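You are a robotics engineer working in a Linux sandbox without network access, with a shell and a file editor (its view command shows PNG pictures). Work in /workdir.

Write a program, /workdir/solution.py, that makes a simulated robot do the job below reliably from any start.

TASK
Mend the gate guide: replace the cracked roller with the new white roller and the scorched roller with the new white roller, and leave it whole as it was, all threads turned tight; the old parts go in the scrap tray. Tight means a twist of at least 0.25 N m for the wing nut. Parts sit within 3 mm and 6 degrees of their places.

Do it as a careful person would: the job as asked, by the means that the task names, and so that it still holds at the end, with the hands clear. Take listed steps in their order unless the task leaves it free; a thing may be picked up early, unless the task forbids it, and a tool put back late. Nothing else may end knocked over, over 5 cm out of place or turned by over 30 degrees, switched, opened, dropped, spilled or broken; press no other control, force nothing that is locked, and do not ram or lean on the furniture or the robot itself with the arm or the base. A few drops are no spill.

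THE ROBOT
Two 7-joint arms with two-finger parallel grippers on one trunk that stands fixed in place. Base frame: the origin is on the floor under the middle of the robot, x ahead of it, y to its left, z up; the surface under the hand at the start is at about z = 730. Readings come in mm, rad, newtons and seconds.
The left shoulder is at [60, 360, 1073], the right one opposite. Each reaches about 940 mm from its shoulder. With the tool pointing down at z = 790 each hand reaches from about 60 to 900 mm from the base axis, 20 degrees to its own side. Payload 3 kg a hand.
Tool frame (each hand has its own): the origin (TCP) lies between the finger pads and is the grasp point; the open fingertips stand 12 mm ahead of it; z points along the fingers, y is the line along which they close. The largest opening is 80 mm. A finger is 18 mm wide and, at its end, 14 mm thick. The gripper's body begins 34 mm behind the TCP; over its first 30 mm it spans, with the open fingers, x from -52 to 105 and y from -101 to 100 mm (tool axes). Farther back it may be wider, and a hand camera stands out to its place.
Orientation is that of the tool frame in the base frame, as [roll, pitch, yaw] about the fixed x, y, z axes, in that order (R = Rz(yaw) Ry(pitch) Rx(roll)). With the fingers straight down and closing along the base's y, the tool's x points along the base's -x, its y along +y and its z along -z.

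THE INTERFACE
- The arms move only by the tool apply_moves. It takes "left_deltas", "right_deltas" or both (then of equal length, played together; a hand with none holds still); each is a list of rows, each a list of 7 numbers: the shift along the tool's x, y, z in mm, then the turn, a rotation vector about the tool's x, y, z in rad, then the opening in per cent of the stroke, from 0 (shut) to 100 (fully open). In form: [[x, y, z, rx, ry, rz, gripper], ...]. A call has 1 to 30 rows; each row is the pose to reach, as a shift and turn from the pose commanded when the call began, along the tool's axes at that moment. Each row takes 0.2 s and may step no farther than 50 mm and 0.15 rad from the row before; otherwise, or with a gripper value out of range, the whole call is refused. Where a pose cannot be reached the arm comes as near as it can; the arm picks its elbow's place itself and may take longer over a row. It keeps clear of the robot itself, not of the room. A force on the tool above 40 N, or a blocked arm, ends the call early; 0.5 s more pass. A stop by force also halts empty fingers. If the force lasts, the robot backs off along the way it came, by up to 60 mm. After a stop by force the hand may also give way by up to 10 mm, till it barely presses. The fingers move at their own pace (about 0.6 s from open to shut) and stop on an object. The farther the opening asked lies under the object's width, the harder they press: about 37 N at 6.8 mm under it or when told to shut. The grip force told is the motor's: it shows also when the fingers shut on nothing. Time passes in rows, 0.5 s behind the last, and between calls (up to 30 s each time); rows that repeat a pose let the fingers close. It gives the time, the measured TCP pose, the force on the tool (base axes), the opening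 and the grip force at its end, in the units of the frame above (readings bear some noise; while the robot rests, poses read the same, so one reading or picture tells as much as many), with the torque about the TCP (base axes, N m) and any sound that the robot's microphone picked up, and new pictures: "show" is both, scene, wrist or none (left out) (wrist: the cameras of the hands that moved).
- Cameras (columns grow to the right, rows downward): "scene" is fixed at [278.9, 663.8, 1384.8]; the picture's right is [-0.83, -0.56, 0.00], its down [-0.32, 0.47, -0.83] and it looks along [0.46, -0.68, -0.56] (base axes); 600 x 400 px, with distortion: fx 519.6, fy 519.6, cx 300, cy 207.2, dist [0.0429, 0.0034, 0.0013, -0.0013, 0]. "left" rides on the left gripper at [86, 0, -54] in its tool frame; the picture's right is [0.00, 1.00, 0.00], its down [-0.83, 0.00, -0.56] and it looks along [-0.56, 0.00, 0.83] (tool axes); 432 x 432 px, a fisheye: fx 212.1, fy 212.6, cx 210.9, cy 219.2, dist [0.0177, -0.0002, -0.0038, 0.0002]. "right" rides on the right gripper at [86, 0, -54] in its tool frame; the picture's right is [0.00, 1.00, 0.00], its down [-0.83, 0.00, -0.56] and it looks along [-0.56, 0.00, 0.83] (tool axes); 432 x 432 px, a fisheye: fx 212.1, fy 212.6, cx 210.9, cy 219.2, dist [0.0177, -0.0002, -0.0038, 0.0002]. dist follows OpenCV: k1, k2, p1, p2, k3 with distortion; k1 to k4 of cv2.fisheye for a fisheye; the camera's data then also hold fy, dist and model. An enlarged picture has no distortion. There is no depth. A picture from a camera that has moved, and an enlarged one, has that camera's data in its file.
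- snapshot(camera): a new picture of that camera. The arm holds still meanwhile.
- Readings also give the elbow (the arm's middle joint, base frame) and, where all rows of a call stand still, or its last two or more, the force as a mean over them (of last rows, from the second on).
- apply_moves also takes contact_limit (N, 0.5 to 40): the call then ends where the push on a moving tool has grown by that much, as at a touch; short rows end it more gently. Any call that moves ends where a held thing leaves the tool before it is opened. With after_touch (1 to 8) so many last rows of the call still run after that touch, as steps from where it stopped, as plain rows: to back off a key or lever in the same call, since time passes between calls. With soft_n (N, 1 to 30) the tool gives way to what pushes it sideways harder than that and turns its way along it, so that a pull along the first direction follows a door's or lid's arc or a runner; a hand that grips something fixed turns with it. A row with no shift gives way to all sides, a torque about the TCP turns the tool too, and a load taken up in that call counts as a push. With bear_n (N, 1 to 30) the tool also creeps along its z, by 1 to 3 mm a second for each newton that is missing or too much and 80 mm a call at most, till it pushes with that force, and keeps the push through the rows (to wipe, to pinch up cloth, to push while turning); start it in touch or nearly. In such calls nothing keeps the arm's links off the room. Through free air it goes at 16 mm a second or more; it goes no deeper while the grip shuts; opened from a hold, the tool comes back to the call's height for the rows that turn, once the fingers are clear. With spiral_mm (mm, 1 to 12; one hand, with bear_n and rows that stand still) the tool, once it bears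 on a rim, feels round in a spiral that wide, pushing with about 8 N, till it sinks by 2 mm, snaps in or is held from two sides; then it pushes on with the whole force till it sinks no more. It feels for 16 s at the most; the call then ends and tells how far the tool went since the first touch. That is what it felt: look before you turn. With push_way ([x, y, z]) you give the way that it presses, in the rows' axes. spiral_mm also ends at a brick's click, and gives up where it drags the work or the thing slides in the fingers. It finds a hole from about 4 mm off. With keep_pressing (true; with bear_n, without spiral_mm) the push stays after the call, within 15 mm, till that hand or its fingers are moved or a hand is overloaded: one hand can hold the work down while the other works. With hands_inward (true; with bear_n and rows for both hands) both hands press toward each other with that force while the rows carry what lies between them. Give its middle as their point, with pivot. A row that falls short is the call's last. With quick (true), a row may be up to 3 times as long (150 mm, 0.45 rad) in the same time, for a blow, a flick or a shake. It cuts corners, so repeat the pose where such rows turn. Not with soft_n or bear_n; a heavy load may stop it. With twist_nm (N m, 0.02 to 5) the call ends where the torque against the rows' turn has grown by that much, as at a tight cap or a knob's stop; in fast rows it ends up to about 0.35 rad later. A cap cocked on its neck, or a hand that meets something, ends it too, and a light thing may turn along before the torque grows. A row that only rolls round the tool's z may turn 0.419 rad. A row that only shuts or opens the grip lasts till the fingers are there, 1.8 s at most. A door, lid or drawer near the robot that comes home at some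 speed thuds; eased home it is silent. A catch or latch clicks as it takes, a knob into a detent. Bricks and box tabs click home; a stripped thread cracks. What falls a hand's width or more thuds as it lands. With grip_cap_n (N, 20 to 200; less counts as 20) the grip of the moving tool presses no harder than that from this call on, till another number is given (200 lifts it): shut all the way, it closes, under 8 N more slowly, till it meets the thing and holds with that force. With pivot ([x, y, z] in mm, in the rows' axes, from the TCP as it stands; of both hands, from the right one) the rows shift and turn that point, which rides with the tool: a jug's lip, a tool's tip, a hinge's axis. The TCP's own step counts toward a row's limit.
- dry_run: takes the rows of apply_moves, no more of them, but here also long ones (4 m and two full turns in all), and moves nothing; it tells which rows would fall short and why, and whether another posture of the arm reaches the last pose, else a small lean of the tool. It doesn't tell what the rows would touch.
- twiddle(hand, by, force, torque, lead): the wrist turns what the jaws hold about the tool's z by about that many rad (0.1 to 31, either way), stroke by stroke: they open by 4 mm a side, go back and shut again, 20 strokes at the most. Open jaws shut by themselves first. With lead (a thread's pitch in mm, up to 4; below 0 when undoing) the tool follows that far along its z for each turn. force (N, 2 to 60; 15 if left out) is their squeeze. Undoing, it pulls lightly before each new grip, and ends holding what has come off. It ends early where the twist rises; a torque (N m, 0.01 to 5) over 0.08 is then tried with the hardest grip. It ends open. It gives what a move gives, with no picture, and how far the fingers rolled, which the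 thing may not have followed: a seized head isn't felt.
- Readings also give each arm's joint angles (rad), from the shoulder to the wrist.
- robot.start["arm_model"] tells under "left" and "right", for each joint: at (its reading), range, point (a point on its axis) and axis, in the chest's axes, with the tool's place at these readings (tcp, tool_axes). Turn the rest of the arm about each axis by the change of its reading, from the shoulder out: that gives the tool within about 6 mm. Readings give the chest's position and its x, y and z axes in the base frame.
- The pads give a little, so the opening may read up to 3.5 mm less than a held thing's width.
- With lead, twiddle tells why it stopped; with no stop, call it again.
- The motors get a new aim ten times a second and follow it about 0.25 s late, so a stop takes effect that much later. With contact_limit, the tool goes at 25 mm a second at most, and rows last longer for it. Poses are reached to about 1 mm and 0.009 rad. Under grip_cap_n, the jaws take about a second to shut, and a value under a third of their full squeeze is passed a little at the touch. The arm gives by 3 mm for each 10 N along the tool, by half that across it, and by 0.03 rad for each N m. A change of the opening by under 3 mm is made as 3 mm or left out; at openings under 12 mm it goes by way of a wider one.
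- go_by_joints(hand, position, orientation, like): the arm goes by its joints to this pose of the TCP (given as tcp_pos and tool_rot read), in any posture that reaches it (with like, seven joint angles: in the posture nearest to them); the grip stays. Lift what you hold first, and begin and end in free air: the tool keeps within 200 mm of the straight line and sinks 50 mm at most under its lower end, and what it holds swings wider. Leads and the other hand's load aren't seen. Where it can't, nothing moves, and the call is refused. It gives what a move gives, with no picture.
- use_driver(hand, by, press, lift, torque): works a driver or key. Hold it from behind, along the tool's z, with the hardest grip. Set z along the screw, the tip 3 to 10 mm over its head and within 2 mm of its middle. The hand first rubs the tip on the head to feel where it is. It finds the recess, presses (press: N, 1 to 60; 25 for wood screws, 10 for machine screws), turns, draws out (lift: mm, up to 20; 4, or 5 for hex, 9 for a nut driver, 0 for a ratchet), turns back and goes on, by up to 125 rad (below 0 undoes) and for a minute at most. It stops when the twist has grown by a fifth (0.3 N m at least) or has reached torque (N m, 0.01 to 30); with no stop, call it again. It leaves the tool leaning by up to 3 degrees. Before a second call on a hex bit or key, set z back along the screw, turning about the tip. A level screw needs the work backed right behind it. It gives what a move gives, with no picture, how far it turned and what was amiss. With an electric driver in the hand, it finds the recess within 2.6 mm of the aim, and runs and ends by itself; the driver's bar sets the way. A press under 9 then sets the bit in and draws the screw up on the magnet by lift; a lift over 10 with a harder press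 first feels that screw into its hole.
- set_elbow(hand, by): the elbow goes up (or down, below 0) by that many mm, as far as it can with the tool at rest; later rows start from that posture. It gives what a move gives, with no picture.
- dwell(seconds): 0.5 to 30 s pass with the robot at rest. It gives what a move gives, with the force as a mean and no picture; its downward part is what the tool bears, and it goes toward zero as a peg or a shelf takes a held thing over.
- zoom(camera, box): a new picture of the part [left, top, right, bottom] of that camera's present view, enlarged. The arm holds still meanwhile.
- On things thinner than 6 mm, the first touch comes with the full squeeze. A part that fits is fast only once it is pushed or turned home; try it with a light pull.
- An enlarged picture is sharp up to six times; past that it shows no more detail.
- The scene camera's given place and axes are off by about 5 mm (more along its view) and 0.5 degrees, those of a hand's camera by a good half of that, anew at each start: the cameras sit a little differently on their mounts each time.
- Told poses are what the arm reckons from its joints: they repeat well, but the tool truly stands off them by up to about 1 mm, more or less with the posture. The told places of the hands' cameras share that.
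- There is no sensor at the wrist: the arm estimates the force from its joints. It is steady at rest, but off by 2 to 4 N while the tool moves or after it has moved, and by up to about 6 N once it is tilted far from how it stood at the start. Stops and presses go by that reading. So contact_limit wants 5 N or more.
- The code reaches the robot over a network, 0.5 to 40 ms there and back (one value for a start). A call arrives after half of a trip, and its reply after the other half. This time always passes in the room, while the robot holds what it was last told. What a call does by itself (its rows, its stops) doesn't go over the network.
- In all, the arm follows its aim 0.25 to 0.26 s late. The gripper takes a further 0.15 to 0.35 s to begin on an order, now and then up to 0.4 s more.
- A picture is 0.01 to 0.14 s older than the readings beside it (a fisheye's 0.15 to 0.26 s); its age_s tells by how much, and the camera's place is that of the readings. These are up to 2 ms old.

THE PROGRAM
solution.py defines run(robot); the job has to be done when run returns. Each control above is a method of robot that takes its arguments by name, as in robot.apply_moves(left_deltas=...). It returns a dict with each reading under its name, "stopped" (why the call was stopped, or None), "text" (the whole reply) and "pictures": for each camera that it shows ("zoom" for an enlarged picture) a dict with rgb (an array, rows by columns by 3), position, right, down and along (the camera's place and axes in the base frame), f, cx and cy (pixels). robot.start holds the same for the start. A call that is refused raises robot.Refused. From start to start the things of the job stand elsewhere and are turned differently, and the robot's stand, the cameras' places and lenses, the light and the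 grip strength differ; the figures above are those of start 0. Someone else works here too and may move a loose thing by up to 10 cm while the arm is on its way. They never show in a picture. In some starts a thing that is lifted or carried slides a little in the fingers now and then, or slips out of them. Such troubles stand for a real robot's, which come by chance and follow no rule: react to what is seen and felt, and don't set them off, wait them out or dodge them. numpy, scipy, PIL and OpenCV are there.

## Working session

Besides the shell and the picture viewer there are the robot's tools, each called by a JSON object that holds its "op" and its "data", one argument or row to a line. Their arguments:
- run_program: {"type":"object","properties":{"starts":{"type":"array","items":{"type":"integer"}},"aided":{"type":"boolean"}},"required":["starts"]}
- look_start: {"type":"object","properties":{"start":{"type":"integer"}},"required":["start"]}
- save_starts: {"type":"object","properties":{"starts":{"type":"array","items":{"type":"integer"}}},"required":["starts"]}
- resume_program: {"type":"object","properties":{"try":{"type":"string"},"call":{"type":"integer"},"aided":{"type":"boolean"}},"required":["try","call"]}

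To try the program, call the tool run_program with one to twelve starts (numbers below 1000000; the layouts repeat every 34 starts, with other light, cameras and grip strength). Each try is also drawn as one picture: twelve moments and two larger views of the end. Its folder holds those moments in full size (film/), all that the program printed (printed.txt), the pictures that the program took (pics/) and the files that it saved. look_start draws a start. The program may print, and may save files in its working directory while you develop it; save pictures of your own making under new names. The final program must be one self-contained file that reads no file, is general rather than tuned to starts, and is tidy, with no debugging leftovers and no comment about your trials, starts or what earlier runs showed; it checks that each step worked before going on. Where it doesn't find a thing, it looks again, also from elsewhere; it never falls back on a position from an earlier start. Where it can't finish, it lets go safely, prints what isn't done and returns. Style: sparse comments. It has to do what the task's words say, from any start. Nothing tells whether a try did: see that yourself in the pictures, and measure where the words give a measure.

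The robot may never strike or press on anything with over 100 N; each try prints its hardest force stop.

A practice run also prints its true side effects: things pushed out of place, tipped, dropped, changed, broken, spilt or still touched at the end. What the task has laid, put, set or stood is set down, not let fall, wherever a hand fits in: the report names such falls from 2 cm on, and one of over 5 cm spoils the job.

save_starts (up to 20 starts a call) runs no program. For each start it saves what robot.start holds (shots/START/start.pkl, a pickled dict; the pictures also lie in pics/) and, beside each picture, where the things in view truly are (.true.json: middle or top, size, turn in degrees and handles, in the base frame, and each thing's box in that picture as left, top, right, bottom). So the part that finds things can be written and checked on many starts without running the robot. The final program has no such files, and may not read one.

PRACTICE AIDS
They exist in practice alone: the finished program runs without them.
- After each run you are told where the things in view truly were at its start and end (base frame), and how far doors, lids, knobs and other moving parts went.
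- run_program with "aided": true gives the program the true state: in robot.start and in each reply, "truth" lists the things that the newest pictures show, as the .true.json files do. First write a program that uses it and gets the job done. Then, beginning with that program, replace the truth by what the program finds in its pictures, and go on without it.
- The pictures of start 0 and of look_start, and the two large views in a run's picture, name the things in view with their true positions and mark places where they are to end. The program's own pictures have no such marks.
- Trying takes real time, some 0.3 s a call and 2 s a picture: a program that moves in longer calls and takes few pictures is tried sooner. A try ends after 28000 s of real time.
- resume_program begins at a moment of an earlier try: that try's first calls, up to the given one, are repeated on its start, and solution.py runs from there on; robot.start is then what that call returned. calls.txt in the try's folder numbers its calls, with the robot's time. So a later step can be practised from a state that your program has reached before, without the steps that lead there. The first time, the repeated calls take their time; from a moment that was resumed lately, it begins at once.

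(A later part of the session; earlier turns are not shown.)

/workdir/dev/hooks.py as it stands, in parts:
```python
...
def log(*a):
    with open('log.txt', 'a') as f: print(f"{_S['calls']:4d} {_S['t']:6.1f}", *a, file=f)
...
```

{"op": "run_program", "data": {
  "starts": [1,2,3,5,7,10,11,12,13,17,21,29],
  "aided": true
}}

```text
start 1: the program ran to its end; ended at 1009 s after 486 calls; force stops 0; side effects: none; picture: runs/014_start1/film.png
truly, at the start (base frame, mm): guide bracket middle [731.0, -208.0, 794.0], turned -97.0 degrees; white roller middle [835.0, 205.0, 768.0], turned 79.0 degrees; white roller middle [869.0, -271.0, 768.0], turned -169.0 degrees; bridge bar middle [731.0, -208.0, 827.0], turned -97.0 degrees; wing nut middle [737.0, -156.0, 844.0], turned -97.0 degrees; wing nut middle [724.0, -259.0, 844.0], turned -97.0 degrees; cracked roller middle [737.0, -156.0, 794.0], turned -97.0 degrees; scorched roller middle [724.0, -259.0, 794.0], turned -97.0 degrees; scrap tray top [837.0, 346.0, 746.0], turned -92.0 degrees; cloth middle [602.0, -511.0, 741.0], its own corners [[629.0, -551.0, 731.0], [663.0, -452.0, 731.0], [526.0, -430.0, 731.0], [537.0, -571.0, 733.0]], 54% lying open; brown job board middle [749.0, 79.0, 736.0], turned -92.0 degrees
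truly, at the end (base frame, mm): guide bracket middle [729.0, -208.0, 794.0], turned -97.0 degrees; white roller middle [735.0, -157.0, 794.0], turned 4.0 degrees; white roller middle [722.0, -260.0, 794.0], turned -169.0 degrees; bridge bar middle [728.0, -208.0, 827.0], turned -97.0 degrees; wing nut middle [735.0, -157.0, 844.0], turned 169.0 degrees; wing nut middle [722.0, -260.0, 844.0], turned -31.0 degrees; cracked roller middle [839.0, 382.0, 772.0], turned -127.0 degrees; scorched roller middle [819.0, 301.0, 772.0], turned -22.0 degrees; scrap tray top [837.0, 346.0, 746.0], turned -92.0 degrees; cloth middle [602.0, -511.0, 741.0], its own corners [[629.0, -551.0, 731.0], [663.0, -452.0, 731.0], [526.0, -430.0, 731.0], [537.0, -571.0, 733.0]], 54% lying open
done

start 2: the program ran to its end; ended at 918 s after 494 calls; force stops 0; side effects: none; picture: runs/014_start2/film.png
truly, at the start (base frame, mm): guide bracket middle [728.0, -158.0, 794.0], turned -80.0 degrees; white roller middle [829.0, -183.0, 768.0], turned -85.0 degrees; white roller middle [788.0, -377.0, 768.0], turned 99.0 degrees; bridge bar middle [728.0, -158.0, 827.0], turned -80.0 degrees; wing nut middle [719.0, -107.0, 844.0], turned -80.0 degrees; wing nut middle [737.0, -209.0, 844.0], turned -80.0 degrees; cracked roller middle [719.0, -107.0, 794.0], turned -80.0 degrees; scorched roller middle [737.0, -209.0, 794.0], turned -80.0 degrees; scrap tray top [830.0, 208.0, 746.0], turned -90.0 degrees; scrap tray middle [830.0, 208.0, 756.0], turned -90.0 degrees
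truly, at the end (base frame, mm): guide bracket middle [726.0, -157.0, 794.0], turned -83.0 degrees; white roller middle [719.0, -106.0, 794.0], turned -71.0 degrees; white roller middle [732.0, -209.0, 794.0], turned 112.0 degrees; bridge bar middle [725.0, -157.0, 827.0], turned -83.0 degrees; wing nut middle [719.0, -106.0, 844.0], turned -16.0 degrees; wing nut middle [732.0, -209.0, 844.0], turned 157.0 degrees; cracked roller middle [826.0, 248.0, 772.0], turned -5.0 degrees; scorched roller middle [826.0, 167.0, 772.0], turned 9.0 degrees; scrap tray top [830.0, 208.0, 746.0], turned -90.0 degrees; cloth middle [602.0, -661.0, 741.0], its own corners [[629.0, -701.0, 731.0], [663.0, -602.0, 731.0], [526.0, -580.0, 731.0], [537.0, -721.0, 733.0]], 54% lying open
done

start 3: the program ran to its end; ended at 340 s after 146 calls; force stops 0; side effects: none; picture: runs/014_start3/film.png
truly, at the start (base frame, mm): guide bracket middle [788.0, -59.0, 794.0], turned -37.0 degrees; white roller middle [813.0, -271.0, 768.0], turned 69.0 degrees; white roller middle [802.0, -455.0, 768.0], turned 91.0 degrees; bridge bar middle [788.0, -59.0, 827.0], turned -37.0 degrees; wing nut middle [747.0, -27.0, 844.0], turned -37.0 degrees; wing nut middle [830.0, -90.0, 844.0], turned -37.0 degrees; cracked roller middle [747.0, -27.0, 794.0], turned -37.0 degrees; scorched roller middle [830.0, -90.0, 794.0], turned -37.0 degrees; scrap tray top [831.0, 177.0, 746.0], turned -92.0 degrees; brown job board middle [741.0, -90.0, 736.0], turned -92.0 degrees
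truly, at the end (base frame, mm): guide bracket middle [787.0, -58.0, 794.0], turned -37.0 degrees; white roller middle [813.0, -271.0, 768.0], turned 69.0 degrees; white roller middle [802.0, -455.0, 768.0], turned 91.0 degrees; bridge bar middle [787.0, -58.0, 827.0], turned -37.0 degrees; wing nut middle [746.0, -26.0, 852.0], turned 32.0 degrees; wing nut middle [828.0, -89.0, 844.0], turned -37.0 degrees; cracked roller middle [746.0, -26.0, 794.0], turned -38.0 degrees; scorched roller middle [828.0, -89.0, 794.0], turned -38.0 degrees; scrap tray top [831.0, 177.0, 746.0], turned -92.0 degrees; cloth middle [602.0, -661.0, 741.0], its own corners [[629.0, -701.0, 731.0], [663.0, -602.0, 731.0], [526.0, -580.0, 731.0], [537.0, -721.0, 733.0]], 54% lying open
not done: lay a wing nut aside the wing nut is nowhere to be seen

start 5: the program ran to its end; ended at 764 s after 417 calls; force stops 0; side effects: none; picture: runs/014_start5/film.png
truly, at the start (base frame, mm): guide bracket middle [673.0, -118.0, 794.0], turned -120.0 degrees; white roller middle [836.0, -138.0, 768.0], turned -179.0 degrees; white roller middle [772.0, -290.0, 768.0], turned 177.0 degrees; bridge bar middle [673.0, -118.0, 827.0], turned -120.0 degrees; wing nut middle [699.0, -73.0, 844.0], turned -120.0 degrees; wing nut middle [647.0, -163.0, 844.0], turned -120.0 degrees; cracked roller middle [699.0, -73.0, 794.0], turned -120.0 degrees; scorched roller middle [647.0, -163.0, 794.0], turned -120.0 degrees; scrap tray top [779.0, 261.0, 746.0], turned -89.0 degrees; scrap tray middle [779.0, 261.0, 756.0], turned -89.0 degrees; brown job board middle [701.0, -10.0, 736.0], turned -89.0 degrees
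truly, at the end (base frame, mm): guide bracket middle [673.0, -117.0, 794.0], turned -120.0 degrees; white roller middle [699.0, -72.0, 794.0], turned -179.0 degrees; white roller middle [646.0, -161.0, 794.0], turned -171.0 degrees; bridge bar middle [672.0, -116.0, 827.0], turned -120.0 degrees; wing nut middle [699.0, -72.0, 844.0], turned 166.0 degrees; wing nut middle [542.0, -92.0, 754.0], turned -174.0 degrees; cracked roller middle [778.0, 300.0, 772.0], turned -90.0 degrees; scorched roller middle [778.0, 219.0, 772.0], turned -105.0 degrees; scrap tray top [779.0, 261.0, 746.0], turned -89.0 degrees; cloth middle [552.0, -611.0, 741.0], its own corners [[579.0, -651.0, 731.0], [613.0, -552.0, 731.0], [476.0, -530.0, 731.0], [487.0, -671.0, 733.0]], 54% lying open
not done: screw a wing nut tight a wing nut does not come tight

start 7: the program ran to its end; ended at 431 s after 198 calls; force stops 0; side effects: none; picture: runs/014_start7/film.png
truly, at the start (base frame, mm): guide bracket middle [788.0, -68.0, 794.0], turned -87.0 degrees; white roller middle [684.0, -181.0, 768.0], turned 128.0 degrees; white roller middle [762.0, -306.0, 768.0], turned -114.0 degrees; bridge bar middle [788.0, -68.0, 827.0], turned -87.0 degrees; wing nut middle [785.0, -16.0, 844.0], turned -87.0 degrees; wing nut middle [791.0, -120.0, 844.0], turned -87.0 degrees; cracked roller middle [785.0, -16.0, 794.0], turned -87.0 degrees; scorched roller middle [791.0, -120.0, 794.0], turned -87.0 degrees; scrap tray top [780.0, 261.0, 746.0], turned -92.0 degrees; scrap tray middle [780.0, 261.0, 756.0], turned -92.0 degrees; brown job board middle [690.0, -5.0, 736.0], turned -92.0 degrees
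truly, at the end (base frame, mm): guide bracket middle [787.0, -67.0, 794.0], turned -88.0 degrees; white roller middle [684.0, -181.0, 768.0], turned 128.0 degrees; white roller middle [762.0, -306.0, 768.0], turned -114.0 degrees; bridge bar middle [787.0, -67.0, 827.0], turned -88.0 degrees; wing nut middle [646.0, 1.0, 754.0], turned 38.0 degrees; wing nut middle [789.0, -119.0, 852.0], turned -2.0 degrees; cracked roller middle [785.0, -15.0, 794.0], turned -88.0 degrees; scorched roller middle [789.0, -119.0, 794.0], turned -88.0 degrees; scrap tray top [780.0, 261.0, 746.0], turned -92.0 degrees; cloth middle [552.0, -561.0, 741.0], its own corners [[579.0, -601.0, 731.0], [613.0, -502.0, 731.0], [476.0, -480.0, 731.0], [487.0, -621.0, 733.0]], 54% lying open
not done: lay a wing nut aside the wing nut is nowhere to be seen

start 10: the program ran to its end; ended at 416 s after 184 calls; force stops 0; side effects: none; picture: runs/014_start10/film.png
truly, at the start (base frame, mm): guide bracket middle [682.0, -276.0, 794.0], turned -67.0 degrees; white roller middle [755.0, -34.0, 768.0], turned -72.0 degrees; white roller middle [733.0, -421.0, 768.0], turned -170.0 degrees; bridge bar middle [682.0, -276.0, 827.0], turned -67.0 degrees; wing nut middle [662.0, -228.0, 844.0], turned -67.0 degrees; wing nut middle [702.0, -324.0, 844.0], turned -67.0 degrees; cracked roller middle [662.0, -228.0, 794.0], turned -67.0 degrees; scorched roller middle [702.0, -324.0, 794.0], turned -67.0 degrees; scrap tray top [782.0, 168.0, 746.0], turned -89.0 degrees; cloth middle [552.0, -661.0, 741.0], its own corners [[579.0, -701.0, 731.0], [613.0, -602.0, 731.0], [476.0, -580.0, 731.0], [487.0, -721.0, 733.0]], 54% lying open; brown job board middle [707.0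, -103.0, 736.0], turned -89.0 degrees
truly, at the end (base frame, mm): guide bracket middle [681.0, -276.0, 794.0], turned -67.0 degrees; white roller middle [755.0, -34.0, 768.0], turned -72.0 degrees; white roller middle [733.0, -421.0, 768.0], turned -170.0 degrees; bridge bar middle [681.0, -276.0, 827.0], turned -67.0 degrees; wing nut middle [604.0, -107.0, 754.0], turned -19.0 degrees; wing nut middle [701.0, -324.0, 853.0], turned 170.0 degrees; cracked roller middle [661.0, -228.0, 794.0], turned -67.0 degrees; scorched roller middle [701.0, -324.0, 794.0], turned -67.0 degrees; scrap tray top [782.0, 168.0, 746.0], turned -89.0 degrees; cloth middle [552.0, -661.0, 741.0], its own corners [[579.0, -701.0, 731.0], [613.0, -602.0, 731.0], [476.0, -580.0, 731.0], [487.0, -721.0, 733.0]], 54% lying open
not done: lay a wing nut aside the wing nut is nowhere to be seen

start 11: the program ran to its end; ended at 913 s after 445 calls; force stops 0; side effects: none; picture: runs/014_start11/film.png
truly, at the start (base frame, mm): guide bracket middle [743.0, -23.0, 794.0], turned -73.0 degrees; white roller middle [874.0, 112.0, 768.0], turned -163.0 degrees; white roller middle [940.0, -253.0, 768.0], turned 147.0 degrees; bridge bar middle [743.0, -23.0, 827.0], turned -73.0 degrees; wing nut middle [727.0, 27.0, 844.0], turned -73.0 degrees; wing nut middle [758.0, -73.0, 844.0], turned -73.0 degrees; cracked roller middle [727.0, 27.0, 794.0], turned -73.0 degrees; scorched roller middle [758.0, -73.0, 794.0], turned -73.0 degrees; scrap tray top [855.0, 338.0, 746.0], turned -87.0 degrees; scrap tray middle [855.0, 338.0, 756.0], turned -87.0 degrees; brown job board middle [789.0, 64.0, 736.0], turned -87.0 degrees; cloth middle [652.0, -461.0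, 741.0], its own corners [[679.0, -501.0, 731.0], [713.0, -402.0, 731.0], [576.0, -380.0, 731.0], [587.0, -521.0, 733.0]], 54% lying open
truly, at the end (base frame, mm): guide bracket middle [742.0, -22.0, 794.0], turned -73.0 degrees; white roller middle [726.0, 27.0, 794.0], turned -178.0 degrees; white roller middle [757.0, -72.0, 794.0], turned -93.0 degrees; bridge bar middle [741.0, -23.0, 827.0], turned -73.0 degrees; wing nut middle [726.0, 27.0, 844.0], turned -51.0 degrees; wing nut middle [757.0, -72.0, 844.0], turned 171.0 degrees; cracked roller middle [830.0, 373.0, 772.0], turned -43.0 degrees; scorched roller middle [852.0, 293.0, 772.0], turned -72.0 degrees; scrap tray top [855.0, 338.0, 746.0], turned -87.0 degrees; cloth middle [652.0, -461.0, 741.0], its own corners [[679.0, -501.0, 731.0], [713.0, -402.0, 731.0], [576.0, -380.0, 731.0], [587.0, -521.0, 733.0]], 54% lying open
done

start 12: the program ran to its end; ended at 828 s after 406 calls; force stops 0; side effects: none; picture: runs/014_start12/film.png
truly, at the start (base frame, mm): guide bracket middle [835.0, 172.0, 794.0], turned -93.0 degrees; white roller middle [727.0, 148.0, 768.0], turned 26.0 degrees; white roller middle [781.0, -202.0, 768.0], turned 132.0 degrees; bridge bar middle [835.0, 172.0, 827.0], turned -93.0 degrees; wing nut middle [838.0, 224.0, 844.0], turned -93.0 degrees; wing nut middle [832.0, 120.0, 844.0], turned -93.0 degrees; cracked roller middle [838.0, 224.0, 794.0], turned -93.0 degrees; scorched roller middle [832.0, 120.0, 794.0], turned -93.0 degrees; scrap tray top [843.0, 380.0, 746.0], turned -90.0 degrees; scrap tray middle [843.0, 380.0, 756.0], turned -90.0 degrees
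truly, at the end (base frame, mm): guide bracket middle [835.0, 173.0, 794.0], turned -93.0 degrees; white roller middle [838.0, 225.0, 794.0], turned 42.0 degrees; white roller middle [833.0, 121.0, 794.0], turned 147.0 degrees; bridge bar middle [835.0, 173.0, 827.0], turned -93.0 degrees; wing nut middle [838.0, 225.0, 844.0], turned -39.0 degrees; wing nut middle [833.0, 121.0, 844.0], turned -53.0 degrees; cracked roller middle [850.0, 420.0, 772.0], turned -78.0 degrees; scorched roller middle [849.0, 338.0, 772.0], turned -138.0 degrees; scrap tray top [843.0, 380.0, 746.0], turned -90.0 degrees; cloth middle [602.0, -461.0, 741.0], its own corners [[629.0, -501.0, 731.0], [663.0, -402.0, 731.0], [526.0, -380.0, 731.0], [537.0, -521.0, 733.0]], 54% lying open
done

start 13: the program ran to its end; ended at 929 s after 454 calls; force stops 0; side effects: none; picture: runs/014_start13/film.png
truly, at the start (base frame, mm): guide bracket middle [699.0, -67.0, 794.0], turned -129.0 degrees; white roller middle [873.0, 123.0, 768.0], turned -131.0 degrees; white roller middle [906.0, -184.0, 768.0], turned -139.0 degrees; bridge bar middle [699.0, -67.0, 827.0], turned -129.0 degrees; wing nut middle [732.0, -26.0, 844.0], turned -129.0 degrees; wing nut middle [667.0, -107.0, 844.0], turned -129.0 degrees; cracked roller middle [732.0, -26.0, 794.0], turned -129.0 degrees; scorched roller middle [667.0, -107.0, 794.0], turned -129.0 degrees; scrap tray top [843.0, 330.0, 746.0], turned -90.0 degrees; cloth middle [602.0, -511.0, 741.0], its own corners [[629.0, -551.0, 731.0], [663.0, -452.0, 731.0], [526.0, -430.0, 731.0], [537.0, -571.0, 733.0]], 54% lying open
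truly, at the end (base frame, mm): guide bracket middle [696.0, -65.0, 794.0], turned -131.0 degrees; white roller middle [730.0, -26.0, 794.0], turned -162.0 degrees; white roller middle [662.0, -104.0, 794.0], turned -141.0 degrees; bridge bar middle [695.0, -65.0, 827.0], turned -131.0 degrees; wing nut middle [729.0, -26.0, 844.0], turned 169.0 degrees; wing nut middle [662.0, -105.0, 844.0], turned -177.0 degrees; cracked roller middle [842.0, 366.0, 772.0], turned -84.0 degrees; scorched roller middle [823.0, 283.0, 772.0], turned -69.0 degrees; scrap tray top [843.0, 330.0, 746.0], turned -90.0 degrees; cloth middle [602.0, -511.0, 741.0], its own corners [[629.0, -551.0, 731.0], [663.0, -452.0, 731.0], [526.0, -430.0, 731.0], [537.0, -571.0, 733.0]], 54% lying open
done

start 17: the program ran to its end; ended at 273 s after 115 calls; force stops 0; side effects: none; picture: runs/014_start17/film.png
truly, at the start (base frame, mm): guide bracket middle [757.0, -169.0, 794.0], turned -78.0 degrees; white roller middle [853.0, 25.0, 768.0], turned -132.0 degrees; white roller middle [917.0, -269.0, 768.0], turned 57.0 degrees; bridge bar middle [757.0, -169.0, 827.0], turned -78.0 degrees; wing nut middle [746.0, -118.0, 844.0], turned -78.0 degrees; wing nut middle [767.0, -220.0, 844.0], turned -78.0 degrees; cracked roller middle [746.0, -118.0, 794.0], turned -78.0 degrees; scorched roller middle [767.0, -220.0, 794.0], turned -78.0 degrees; scrap tray top [835.0, 299.0, 746.0], turned -89.0 degrees; brown job board middle [758.0, 28.0, 736.0], turned -89.0 degrees; scrap tray middle [835.0, 299.0, 756.0], turned -89.0 degrees
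truly, at the end (base frame, mm): guide bracket middle [756.0, -169.0, 794.0], turned -78.0 degrees; white roller middle [853.0, 25.0, 768.0], turned -132.0 degrees; white roller middle [917.0, -269.0, 768.0], turned 57.0 degrees; bridge bar middle [756.0, -169.0, 827.0], turned -78.0 degrees; wing nut middle [745.0, -118.0, 853.0], turned -165.0 degrees; wing nut middle [767.0, -220.0, 844.0], turned -78.0 degrees; cracked roller middle [745.0, -118.0, 794.0], turned -78.0 degrees; scorched roller middle [767.0, -220.0, 794.0], turned -78.0 degrees; scrap tray top [835.0, 299.0, 746.0], turned -89.0 degrees; cloth middle [602.0, -561.0, 741.0], its own corners [[629.0, -601.0, 731.0], [663.0, -502.0, 731.0], [526.0, -480.0, 731.0], [537.0, -621.0, 733.0]], 54% lying open
not done: lay a wing nut aside the wing nut is nowhere to be seen

start 21: the program ran to its end; ended at 411 s after 198 calls; force stops 0; side effects: none; picture: runs/014_start21/film.png
truly, at the start (base frame, mm): guide bracket middle [789.0, 88.0, 794.0], turned -80.0 degrees; white roller middle [678.0, -83.0, 768.0], turned 62.0 degrees; white roller middle [846.0, -223.0, 768.0], turned 39.0 degrees; bridge bar middle [789.0, 88.0, 827.0], turned -80.0 degrees; wing nut middle [780.0, 139.0, 844.0], turned -80.0 degrees; wing nut middle [798.0, 37.0, 844.0], turned -80.0 degrees; cracked roller middle [780.0, 139.0, 794.0], turned -80.0 degrees; scorched roller middle [798.0, 37.0, 794.0], turned -80.0 degrees; scrap tray top [783.0, 330.0, 746.0], turned -89.0 degrees; cloth middle [552.0, -511.0, 741.0], its own corners [[579.0, -551.0, 731.0], [613.0, -452.0, 731.0], [476.0, -430.0, 731.0], [487.0, -571.0, 733.0]], 54% lying open; brown job board middle [706.0, 59.0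, 736.0], turned -89.0 degrees
truly, at the end (base frame, mm): guide bracket middle [789.0, 88.0, 794.0], turned -80.0 degrees; white roller middle [678.0, -83.0, 768.0], turned 62.0 degrees; white roller middle [846.0, -223.0, 768.0], turned 39.0 degrees; bridge bar middle [789.0, 89.0, 827.0], turned -80.0 degrees; wing nut middle [646.0, 139.0, 754.0], turned 161.0 degrees; wing nut middle [799.0, 37.0, 853.0], turned 166.0 degrees; cracked roller middle [780.0, 139.0, 794.0], turned -80.0 degrees; scorched roller middle [799.0, 37.0, 794.0], turned -80.0 degrees; scrap tray top [783.0, 330.0, 746.0], turned -89.0 degrees; cloth middle [552.0, -511.0, 741.0], its own corners [[579.0, -551.0, 731.0], [613.0, -452.0, 731.0], [476.0, -430.0, 731.0], [487.0, -571.0, 733.0]], 54% lying open
not done: lay a wing nut aside the wing nut could not be moved to its place

start 29: the program ran to its end; ended at 853 s after 437 calls; force stops 0; side effects: none; picture: runs/014_start29/film.png
truly, at the start (base frame, mm): guide bracket middle [715.0, -291.0, 794.0], turned -87.0 degrees; white roller middle [682.0, -154.0, 768.0], turned -86.0 degrees; white roller middle [788.0, -434.0, 768.0], turned -57.0 degrees; bridge bar middle [715.0, -291.0, 827.0], turned -87.0 degrees; wing nut middle [713.0, -239.0, 844.0], turned -87.0 degrees; wing nut middle [718.0, -342.0, 844.0], turned -87.0 degrees; cracked roller middle [713.0, -239.0, 794.0], turned -87.0 degrees; scorched roller middle [718.0, -342.0, 794.0], turned -87.0 degrees; scrap tray top [749.0, 188.0, 746.0], turned -87.0 degrees; scrap tray middle [749.0, 188.0, 756.0], turned -87.0 degrees; brown job board middle [684.0, -85.0, 736.0], turned -87.0 degrees
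truly, at the end (base frame, mm): guide bracket middle [714.0, -291.0, 794.0], turned -88.0 degrees; white roller middle [711.0, -240.0, 794.0], turned -106.0 degrees; white roller middle [715.0, -343.0, 794.0], turned -57.0 degrees; bridge bar middle [713.0, -291.0, 827.0], turned -88.0 degrees; wing nut middle [712.0, -239.0, 844.0], turned 160.0 degrees; wing nut middle [716.0, -343.0, 844.0], turned 143.0 degrees; cracked roller middle [751.0, 148.0, 772.0], turned -27.0 degrees; scorched roller middle [748.0, 230.0, 772.0], turned -58.0 degrees; scrap tray top [749.0, 188.0, 746.0], turned -87.0 degrees; cloth middle [552.0, -661.0, 741.0], its own corners [[579.0, -701.0, 731.0], [613.0, -602.0, 731.0], [476.0, -580.0, 731.0], [487.0, -721.0, 733.0]], 54% lying open
done
```

```bash
cd /workdir && cat > lg.sh <<'E'
#!/bin/bash
# lg.sh run start from to
awk -v a=${3:-0} -v b=${4:-99999} '$1>=a && $1<=b' /workdir/runs/$1_start$2/log.txt | grep -v " brack " | sed -e 's/  */ /g; s/\[ /[/g; s/ \]/]/g; s/; the commanded pose is now.*//; s/apply_moves //; s/true yaw/ty/' | cut -c1-190
E
chmod +x lg.sh; for a in "3 20 120" "17 20 85" "21 105 150"; do echo == $a; ./lg.sh 014 $a; done
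```

```text
== 3 20 120
 20 51.2 calib v9 left 0.85 [0.6 1.8 -4.4] [-0.1, -0.02, -0.02] bracket [787.8 -57.9 794.9] yaw -37.3 tilt 0.0 | ERR [-0.2 1.1 0.9] ty -37.0 tilt 0
 20 51.2 STEP undo a wing nut cpu 19
 24 61.6 sight v11 right True 0.57 M wing nut [745.2 -25.8 847.2] yaw -37.8 tilt 0.3 | ERR [-1.8 1.2 3.2] ty -37.0 tilt 0
 27 66.4 lower short 0.1 off [0.2 -0.3 0.1] aim [-0.4 -0. 0.] w 37.1 stretch 675
 54 139.1 sight v13 right True 0.66 M wing nut [745.2 -26.7 853.5] yaw 23.2 tilt 0.1 | ERR [-1.8 0.3 1.5] ty 23.0 tilt 0
 54 139.1 STEP lay a wing nut aside cpu 21
 57 143.8 sight v15 right True 0.68 M wing nut [745. -26.9 853.8] yaw 23.0 tilt 0.2 | ERR [-2. 0.1 1.8] ty 23.0 tilt 0
 61 150.6 lower short -0.1 off [0.2 0. -0.1] aim [-0.3 -0.4 0.] w 41.9 stretch 674
 63 153.4 ! stopped in row 4 (right hand): the held thing left the tool
 65 156.7 pick right wing nut False w 41.3 [745. -26.9 855.8] [0. -0. 23.] stretch 674
 68 161.7 sight v17 right True 0.68 M wing nut [745.1 -26.9 854.1] yaw 22.2 tilt 0.4 | ERR [-1.9 0.1 2.1] ty 22.0 tilt 0
 71 167.2 sight v19 right True 0.69 M wing nut [745. -26.7 853.7] yaw 22.0 tilt 0.1 | ERR [-2. 0.3 1.7] ty 22.0 tilt 0
 75 174.0 lower short -0.2 off [-0.3 -0.3 -0.2] aim [-0. -0.3 0.] w 41.9 stretch 674
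 77 177.4 ! stopped in row 4 (right hand): the held thing left the tool
 79 180.7 pick right wing nut False w 41.6 [745. -26.7 855.7] [0. -0. 22.] stretch 674
 82 186.0 sight v21 right True 0.67 M wing nut [744.8 -26.3 853.9] yaw 23.8 tilt 0.3 | ERR [-1.2 -0.3 1.9] ty 24.0 tilt 0
 85 191.6 sight v23 right True 0.67 M wing nut [744.7 -26.4 853.9] yaw 23.9 tilt 0.1 | ERR [-1.3 -0.4 1.9] ty 24.0 tilt 0
 89 198.3 lower short 0.1 off [0.2 0.2 0.1] aim [-0.2 0. 0.] w 41.6 stretch 674
 91 201.3 ! stopped in row 3 (right hand): the force on the tool changed by as much as was asked; the commanded pose now lies on the row's line, as far along as the tool got
 93 204.8 pick right wing nut False w 41.9 [744.7 -26.4 855.9] [0. -0. 23.9] stretch 674
 96 209.7 sight v25 right True 0.63 M wing nut [744.4 -26.6 853.9] yaw 32.8 tilt 0.3 | ERR [-1.6 0.4 1.9] ty 33.0 tilt 0
 99 215.2 sight v27 right True 0.67 M wing nut [744.6 -26.7 853.9] yaw 33.0 tilt 0.2 | ERR [-1.4 0.3 1.9] ty 33.0 tilt 0
 103 222.5 lower short -0.4 off [-0.5 0.2 -0.4] aim [-0. 0.5 0.] w 41.9 stretch 673
 106 225.9 ! stopped in row 1 (right hand): the held thing left the tool
 106 225.9 pick right wing nut True w 0.0 [744.6 -26.7 855.9] [0. -0. 33.] stretch 673
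 109 233.5 put False
 109 233.5 HUNT wing nut
 115 252.7 sight v29 right False 0.00 - wing nut [773.9 -8.9 776.2] yaw -27.5 tilt 0.0 | ERR [27.9 17.1 -75.8] ty 32.0 tilt 0
== 17 20 85
 20 50.3 calib v9 left 0.83 [1.6 2.2 -3.9] [-0.03, -0.05, -0.03] bracket [756.7 -168.3 794.2] yaw -78.1 tilt 0.0 | ERR [-0.3 0.7 0.2] ty -78.0 tilt 0
 20 50.3 STEP undo a wing nut cpu 19
 24 60.3 sight v11 right True 0.55 M wing nut [745.2 -119.9 847.6] yaw -77.9 tilt 0.5 | ERR [-0.8 -1.9 3.6] ty -78.0 tilt 0
 27 64.9 lower short 0.0 off [-0.4 -0.1 0.] aim [-0.1 -0.6 0.] w 37.1 stretch 639
 58 147.5 sight v13 right True 0.71 M wing nut [744.1 -118.7 855.5] yaw 16.9 tilt 0.1 | ERR [-1.9 -0.7 2.5] ty -163.0 tilt 0
 58 147.5 STEP lay a wing nut aside cpu 20
 61 152.5 sight v15 right True 0.68 M wing nut [746.4 -118. 852.9] yaw 17.0 tilt 0.4 | ERR [0.4 0. -0.1] ty -163.0 tilt 0
 65 159.2 lower short 0.9 off [-0.7 -0.1 0.9] aim [-0.8 -0.6 0.] w 41.8 stretch 640
 67 162.1 ! stopped in row 4 (right hand): the held thing left the tool
 69 165.3 pick right wing nut False w 41.0 [746.4 -118. 854.9] [0. -0. 17.] stretch 640
 72 170.1 sight v17 right True 0.67 M wing nut [744.9 -118.5 854.4] yaw 16.1 tilt 0.2 | ERR [-1.1 -0.5 1.4] ty -164.0 tilt 0
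 75 175.3 sight v19 right True 0.66 M wing nut [743.6 -119.2 856.3] yaw 16.5 tilt 0.3 | ERR [-2.4 -1.2 3.3] ty -164.0 tilt 0
 79 182.0 lower short -0.2 off [-0.2 -0. -0.2] aim [-0.1 -0.3 0.] w 42.1 stretch 637
 82 185.6 ! stopped in row 3 (right hand): the held thing left the tool
 82 185.6 pick right wing nut True w 0.0 [743.5 -119.2 858.3] [0. -0. 16.5] stretch 637
 85 192.3 put False
 85 192.3 HUNT wing nut
== 21 105 150
 113 269.3 sight v21 left True 0.61 M wing nut [798.1 37.2 854.3] yaw -26.7 tilt 0.3 | ERR [0.1 0.2 1.3] ty 153.0 tilt 0
 113 269.3 STEP lay a wing nut aside cpu 26
 116 274.2 sight v23 left True 0.55 M wing nut [798.1 37.5 854.3] yaw -26.2 tilt 0.3 | ERR [0.1 0.5 1.3] ty 153.0 tilt 0
 120 281.0 lower short 1.0 off [-0.5 -0.5 1.] aim [-0.1 0.7 0.] w 42.0 stretch 703
 122 283.8 ! stopped in row 4 (left hand): the held thing left the tool
 124 287.2 pick left wing nut False w 42.0 [798.1 37.5 856.3] [-1.8 -3.6 -26.2] stretch 703
 127 291.4 sight v25 left True 0.58 M wing nut [799.7 36.2 851.4] yaw -22.6 tilt 0.9 | ERR [1.7 -0.8 -1.6] ty 157.0 tilt 0
 130 296.2 sight v27 left True 0.55 M wing nut [798.1 37.4 854.3] yaw -22.8 tilt 0.1 | ERR [0.1 0.4 1.3] ty 157.0 tilt 0
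 134 303.1 lower short -0.8 off [-0.3 -0.3 -0.8] aim [-0.1 -1.1 0.] w 42.0 stretch 690
 136 306.9 ! stopped in row 4 (left hand): the held thing left the tool
 138 310.3 pick left wing nut False w 41.5 [798.1 37.4 856.3] [-3.1 -7.4 -22.8] stretch 690
 141 314.6 sight v29 left True 0.56 M wing nut [798. 37. 853.8] yaw -25.4 tilt 0.5 | ERR [0. 0. 0.8] ty 155.0 tilt 0
 144 320.1 sight v31 left True 0.56 M wing nut [798. 37.2 854.3] yaw -25.1 tilt 0.1 | ERR [-0. 0.2 1.3] ty 155.0 tilt 0
 148 326.8 lower short -0.0 off [-0.1 0.1 -0.] aim [0.1 -0.2 0.] w 41.5 stretch 703
 150 329.5 ! stopped in row 4 (left hand): the held thing left the tool
```

```bash
cd /workdir && for a in "7 78 150" "10 78 150" "5 335 380"; do echo == $a; ./lg.sh 014 $a; done
```

```text
== 7 78 150
 78 178.6 sight v17 right True 0.71 - wing nut [646.1 1. 755.4] yaw 38.2 tilt 0.1 | ERR [0.1 0. 1.4] ty 38.0 tilt 0
 78 178.6 STEP undo a wing nut cpu 26
 81 182.5 sight v19 right True 0.65 M wing nut [791.7 -120.6 847.2] yaw -86.5 tilt 0.9 | ERR [-0.3 -1.6 3.2] ty -87.0 tilt 0
 84 187.0 lower short 1.0 off [0.4 -0.4 1.] aim [0.2 -0.2 0.] w 36.8 stretch 683
 113 261.6 sight v21 right True 0.66 M wing nut [790.5 -119.4 854.6] yaw 15.7 tilt 0.4 | ERR [-1.5 -0.4 2.6] ty 16.0 tilt 0
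 113 261.6 STEP lay a wing nut aside cpu 27
 116 266.1 sight v23 right True 0.66 M wing nut [790.4 -119.3 854.5] yaw 15.5 tilt 0.2 | ERR [-1.6 -0.3 2.5] ty 16.0 tilt 0
 120 272.6 lower short 0.8 off [-0.2 -0.4 0.8] aim [-0.1 -0. 0.] w 42.0 stretch 681
 122 275.2 ! stopped in row 3 (right hand): the held thing left the tool
 124 278.6 pick right wing nut False w 41.6 [790.4 -119.3 856.5] [0. -0. 15.5] stretch 681
 127 282.9 sight v25 right True 0.69 M wing nut [790.7 -119.3 854.8] yaw 15.5 tilt 0.1 | ERR [-1.3 -0.3 2.8] ty 16.0 tilt 0
 130 288.4 sight v27 right True 0.69 M wing nut [790.5 -119.3 854.3] yaw 15.6 tilt 0.1 | ERR [-1.5 -0.3 2.3] ty 16.0 tilt 0
 134 294.9 lower short -0.2 off [-0.3 0.1 -0.2] aim [-0.1 -0.1 0.] w 41.6 stretch 681
 136 297.7 ! stopped in row 3 (right hand): the held thing left the tool
 138 301.0 pick right wing nut False w 41.6 [790.5 -119.3 856.3] [0. -0. 15.6] stretch 681
 141 305.1 sight v29 right True 0.65 M wing nut [790.4 -119.2 854.7] yaw 14.8 tilt 0.2 | ERR [-1.6 -0.2 2.7] ty 15.0 tilt 0
 144 310.2 sight v31 right True 0.69 M wing nut [790.3 -118.9 854.6] yaw 14.7 tilt 0.0 | ERR [-1.7 0.1 2.6] ty 15.0 tilt 0
 148 316.7 lower short 0.0 off [-0. 0.1 0.] aim [-0.2 -0.1 0.] w 41.6 stretch 681
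 150 319.4 ! stopped in row 3 (right hand): the held thing left the tool
== 10 78 150
 79 189.1 put True
 80 189.1 sight v17 right True 0.61 - wing nut [602.2 -107.2 755.3] yaw -18.9 tilt 0.1 | ERR [-1.8 -0.2 1.3] ty -19.0 tilt 0
 80 189.1 STEP undo a wing nut cpu 25
 83 193.1 sight v19 right True 0.60 M wing nut [700.3 -322.9 847.5] yaw -67.4 tilt 0.4 | ERR [-1.7 1.1 3.5] ty -67.0 tilt 0
 86 197.7 lower short 0.3 off [0.3 0.4 0.3] aim [0.4 0.6 0.] w 37.0 stretch 553
 115 277.6 sight v21 right True 0.61 M wing nut [699. -324.1 855.] yaw 0.5 tilt 0.2 | ERR [-2. -0.1 2.] ty -180.0 tilt 0
 115 277.6 STEP lay a wing nut aside cpu 27
 118 281.6 sight v23 right True 0.64 M wing nut [700.2 -324.1 853.9] yaw 0.4 tilt 0.3 | ERR [-0.8 -0.1 0.9] ty -180.0 tilt 0
 122 288.4 lower short 0.2 off [-0.5 -0.3 0.2] aim [-0.2 0.3 0.] w 42.1 stretch 553
 124 291.1 ! stopped in row 4 (right hand): the held thing left the tool
 126 294.6 pick right wing nut False w 41.9 [700.2 -324.1 855.9] [0. -0. 0.4] stretch 553
 129 298.3 sight v25 right True 0.65 M wing nut [700.3 -324.5 853.5] yaw 2.4 tilt 0.7 | ERR [-0.7 -0.5 0.5] ty -178.0 tilt 0
 132 302.9 sight v27 right True 0.63 M wing nut [700.2 -324.2 853.8] yaw 2.4 tilt 0.3 | ERR [-0.8 -0.2 0.8] ty -178.0 tilt 0
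 136 309.7 lower short 0.1 off [0.1 -0.2 0.1] aim [-0. 0.3 0.] w 41.9 stretch 553
 138 312.6 ! stopped in row 4 (right hand): the held thing left the tool
 140 316.1 pick right wing nut False w 41.6 [700.2 -324.2 855.8] [0. -0. 2.4] stretch 553
 143 319.4 sight v29 right True 0.62 M wing nut [701.3 -324.1 852.1] yaw -2.5 tilt 0.9 | ERR [0.3 -0.1 -0.9] ty 177.0 tilt 0
 146 323.5 sight v31 right True 0.63 M wing nut [699.2 -324.3 855.1] yaw -2.6 tilt 0.1 | ERR [-1.8 -0.3 2.1] ty 177.0 tilt 0
 150 330.3 lower short -0.5 off [0.5 -0.2 -0.5] aim [0.2 -0.2 0.] w 41.6 stretch 552
== 5 335 380
 338 680.3 ! stopped in row 27 (right hand): the torque grew by the amount asked
 343 683.9 tight True slack 0.05 [0.35, 0.56, 0.58, 0.6, 0.63]
 344 684.6 ! stopped in row 1 (right hand): the held thing left the tool
 349 689.5 sight v67 right True 0.64 M wing nut [696.2 -70.2 847.2] yaw -5.8 tilt 0.1 | ERR [-1.8 1.8 3.2] ty 174.0 tilt 0
 352 691.7 sight v69 right True 0.63 M wing nut [697.5 -71. 845.7] yaw -5.8 tilt 0.2 | ERR [-0.5 1. 1.7] ty 174.0 tilt 0
 355 696.3 lower short 0.1 off [-0.5 0.2 0.1] aim [-0.5 0.1 0.] w 37.5 stretch 612
 357 700.5 ! stopped in row 10 (right hand): the torque grew by the amount asked
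 361 703.3 tight True slack 0.04 [0.04, 0.16, 0.53, 0.79]
 362 704.0 ! stopped in row 1 (right hand): the held thing left the tool
 367 708.7 sight v71 right True 0.62 M wing nut [696.1 -70.4 847.2] yaw -10.2 tilt 0.1 | ERR [-1.9 1.6 3.2] ty 170.0 tilt 0
 370 710.9 sight v73 right True 0.66 M wing nut [697.3 -70.8 845.7] yaw -10.0 tilt 0.2 | ERR [-0.7 1.2 1.7] ty 170.0 tilt 0
 373 715.5 lower short 0.2 off [0.9 0.4 0.2] aim [0.2 -0. 0.] w 37.5 stretch 612
 375 719.2 ! stopped in row 9 (right hand): the torque grew by the amount asked
 378 721.3 tight True slack 0.05 [0.27, 0.51, 0.9]
 379 722.0 ! stopped in row 1 (right hand): the held thing left the tool
```

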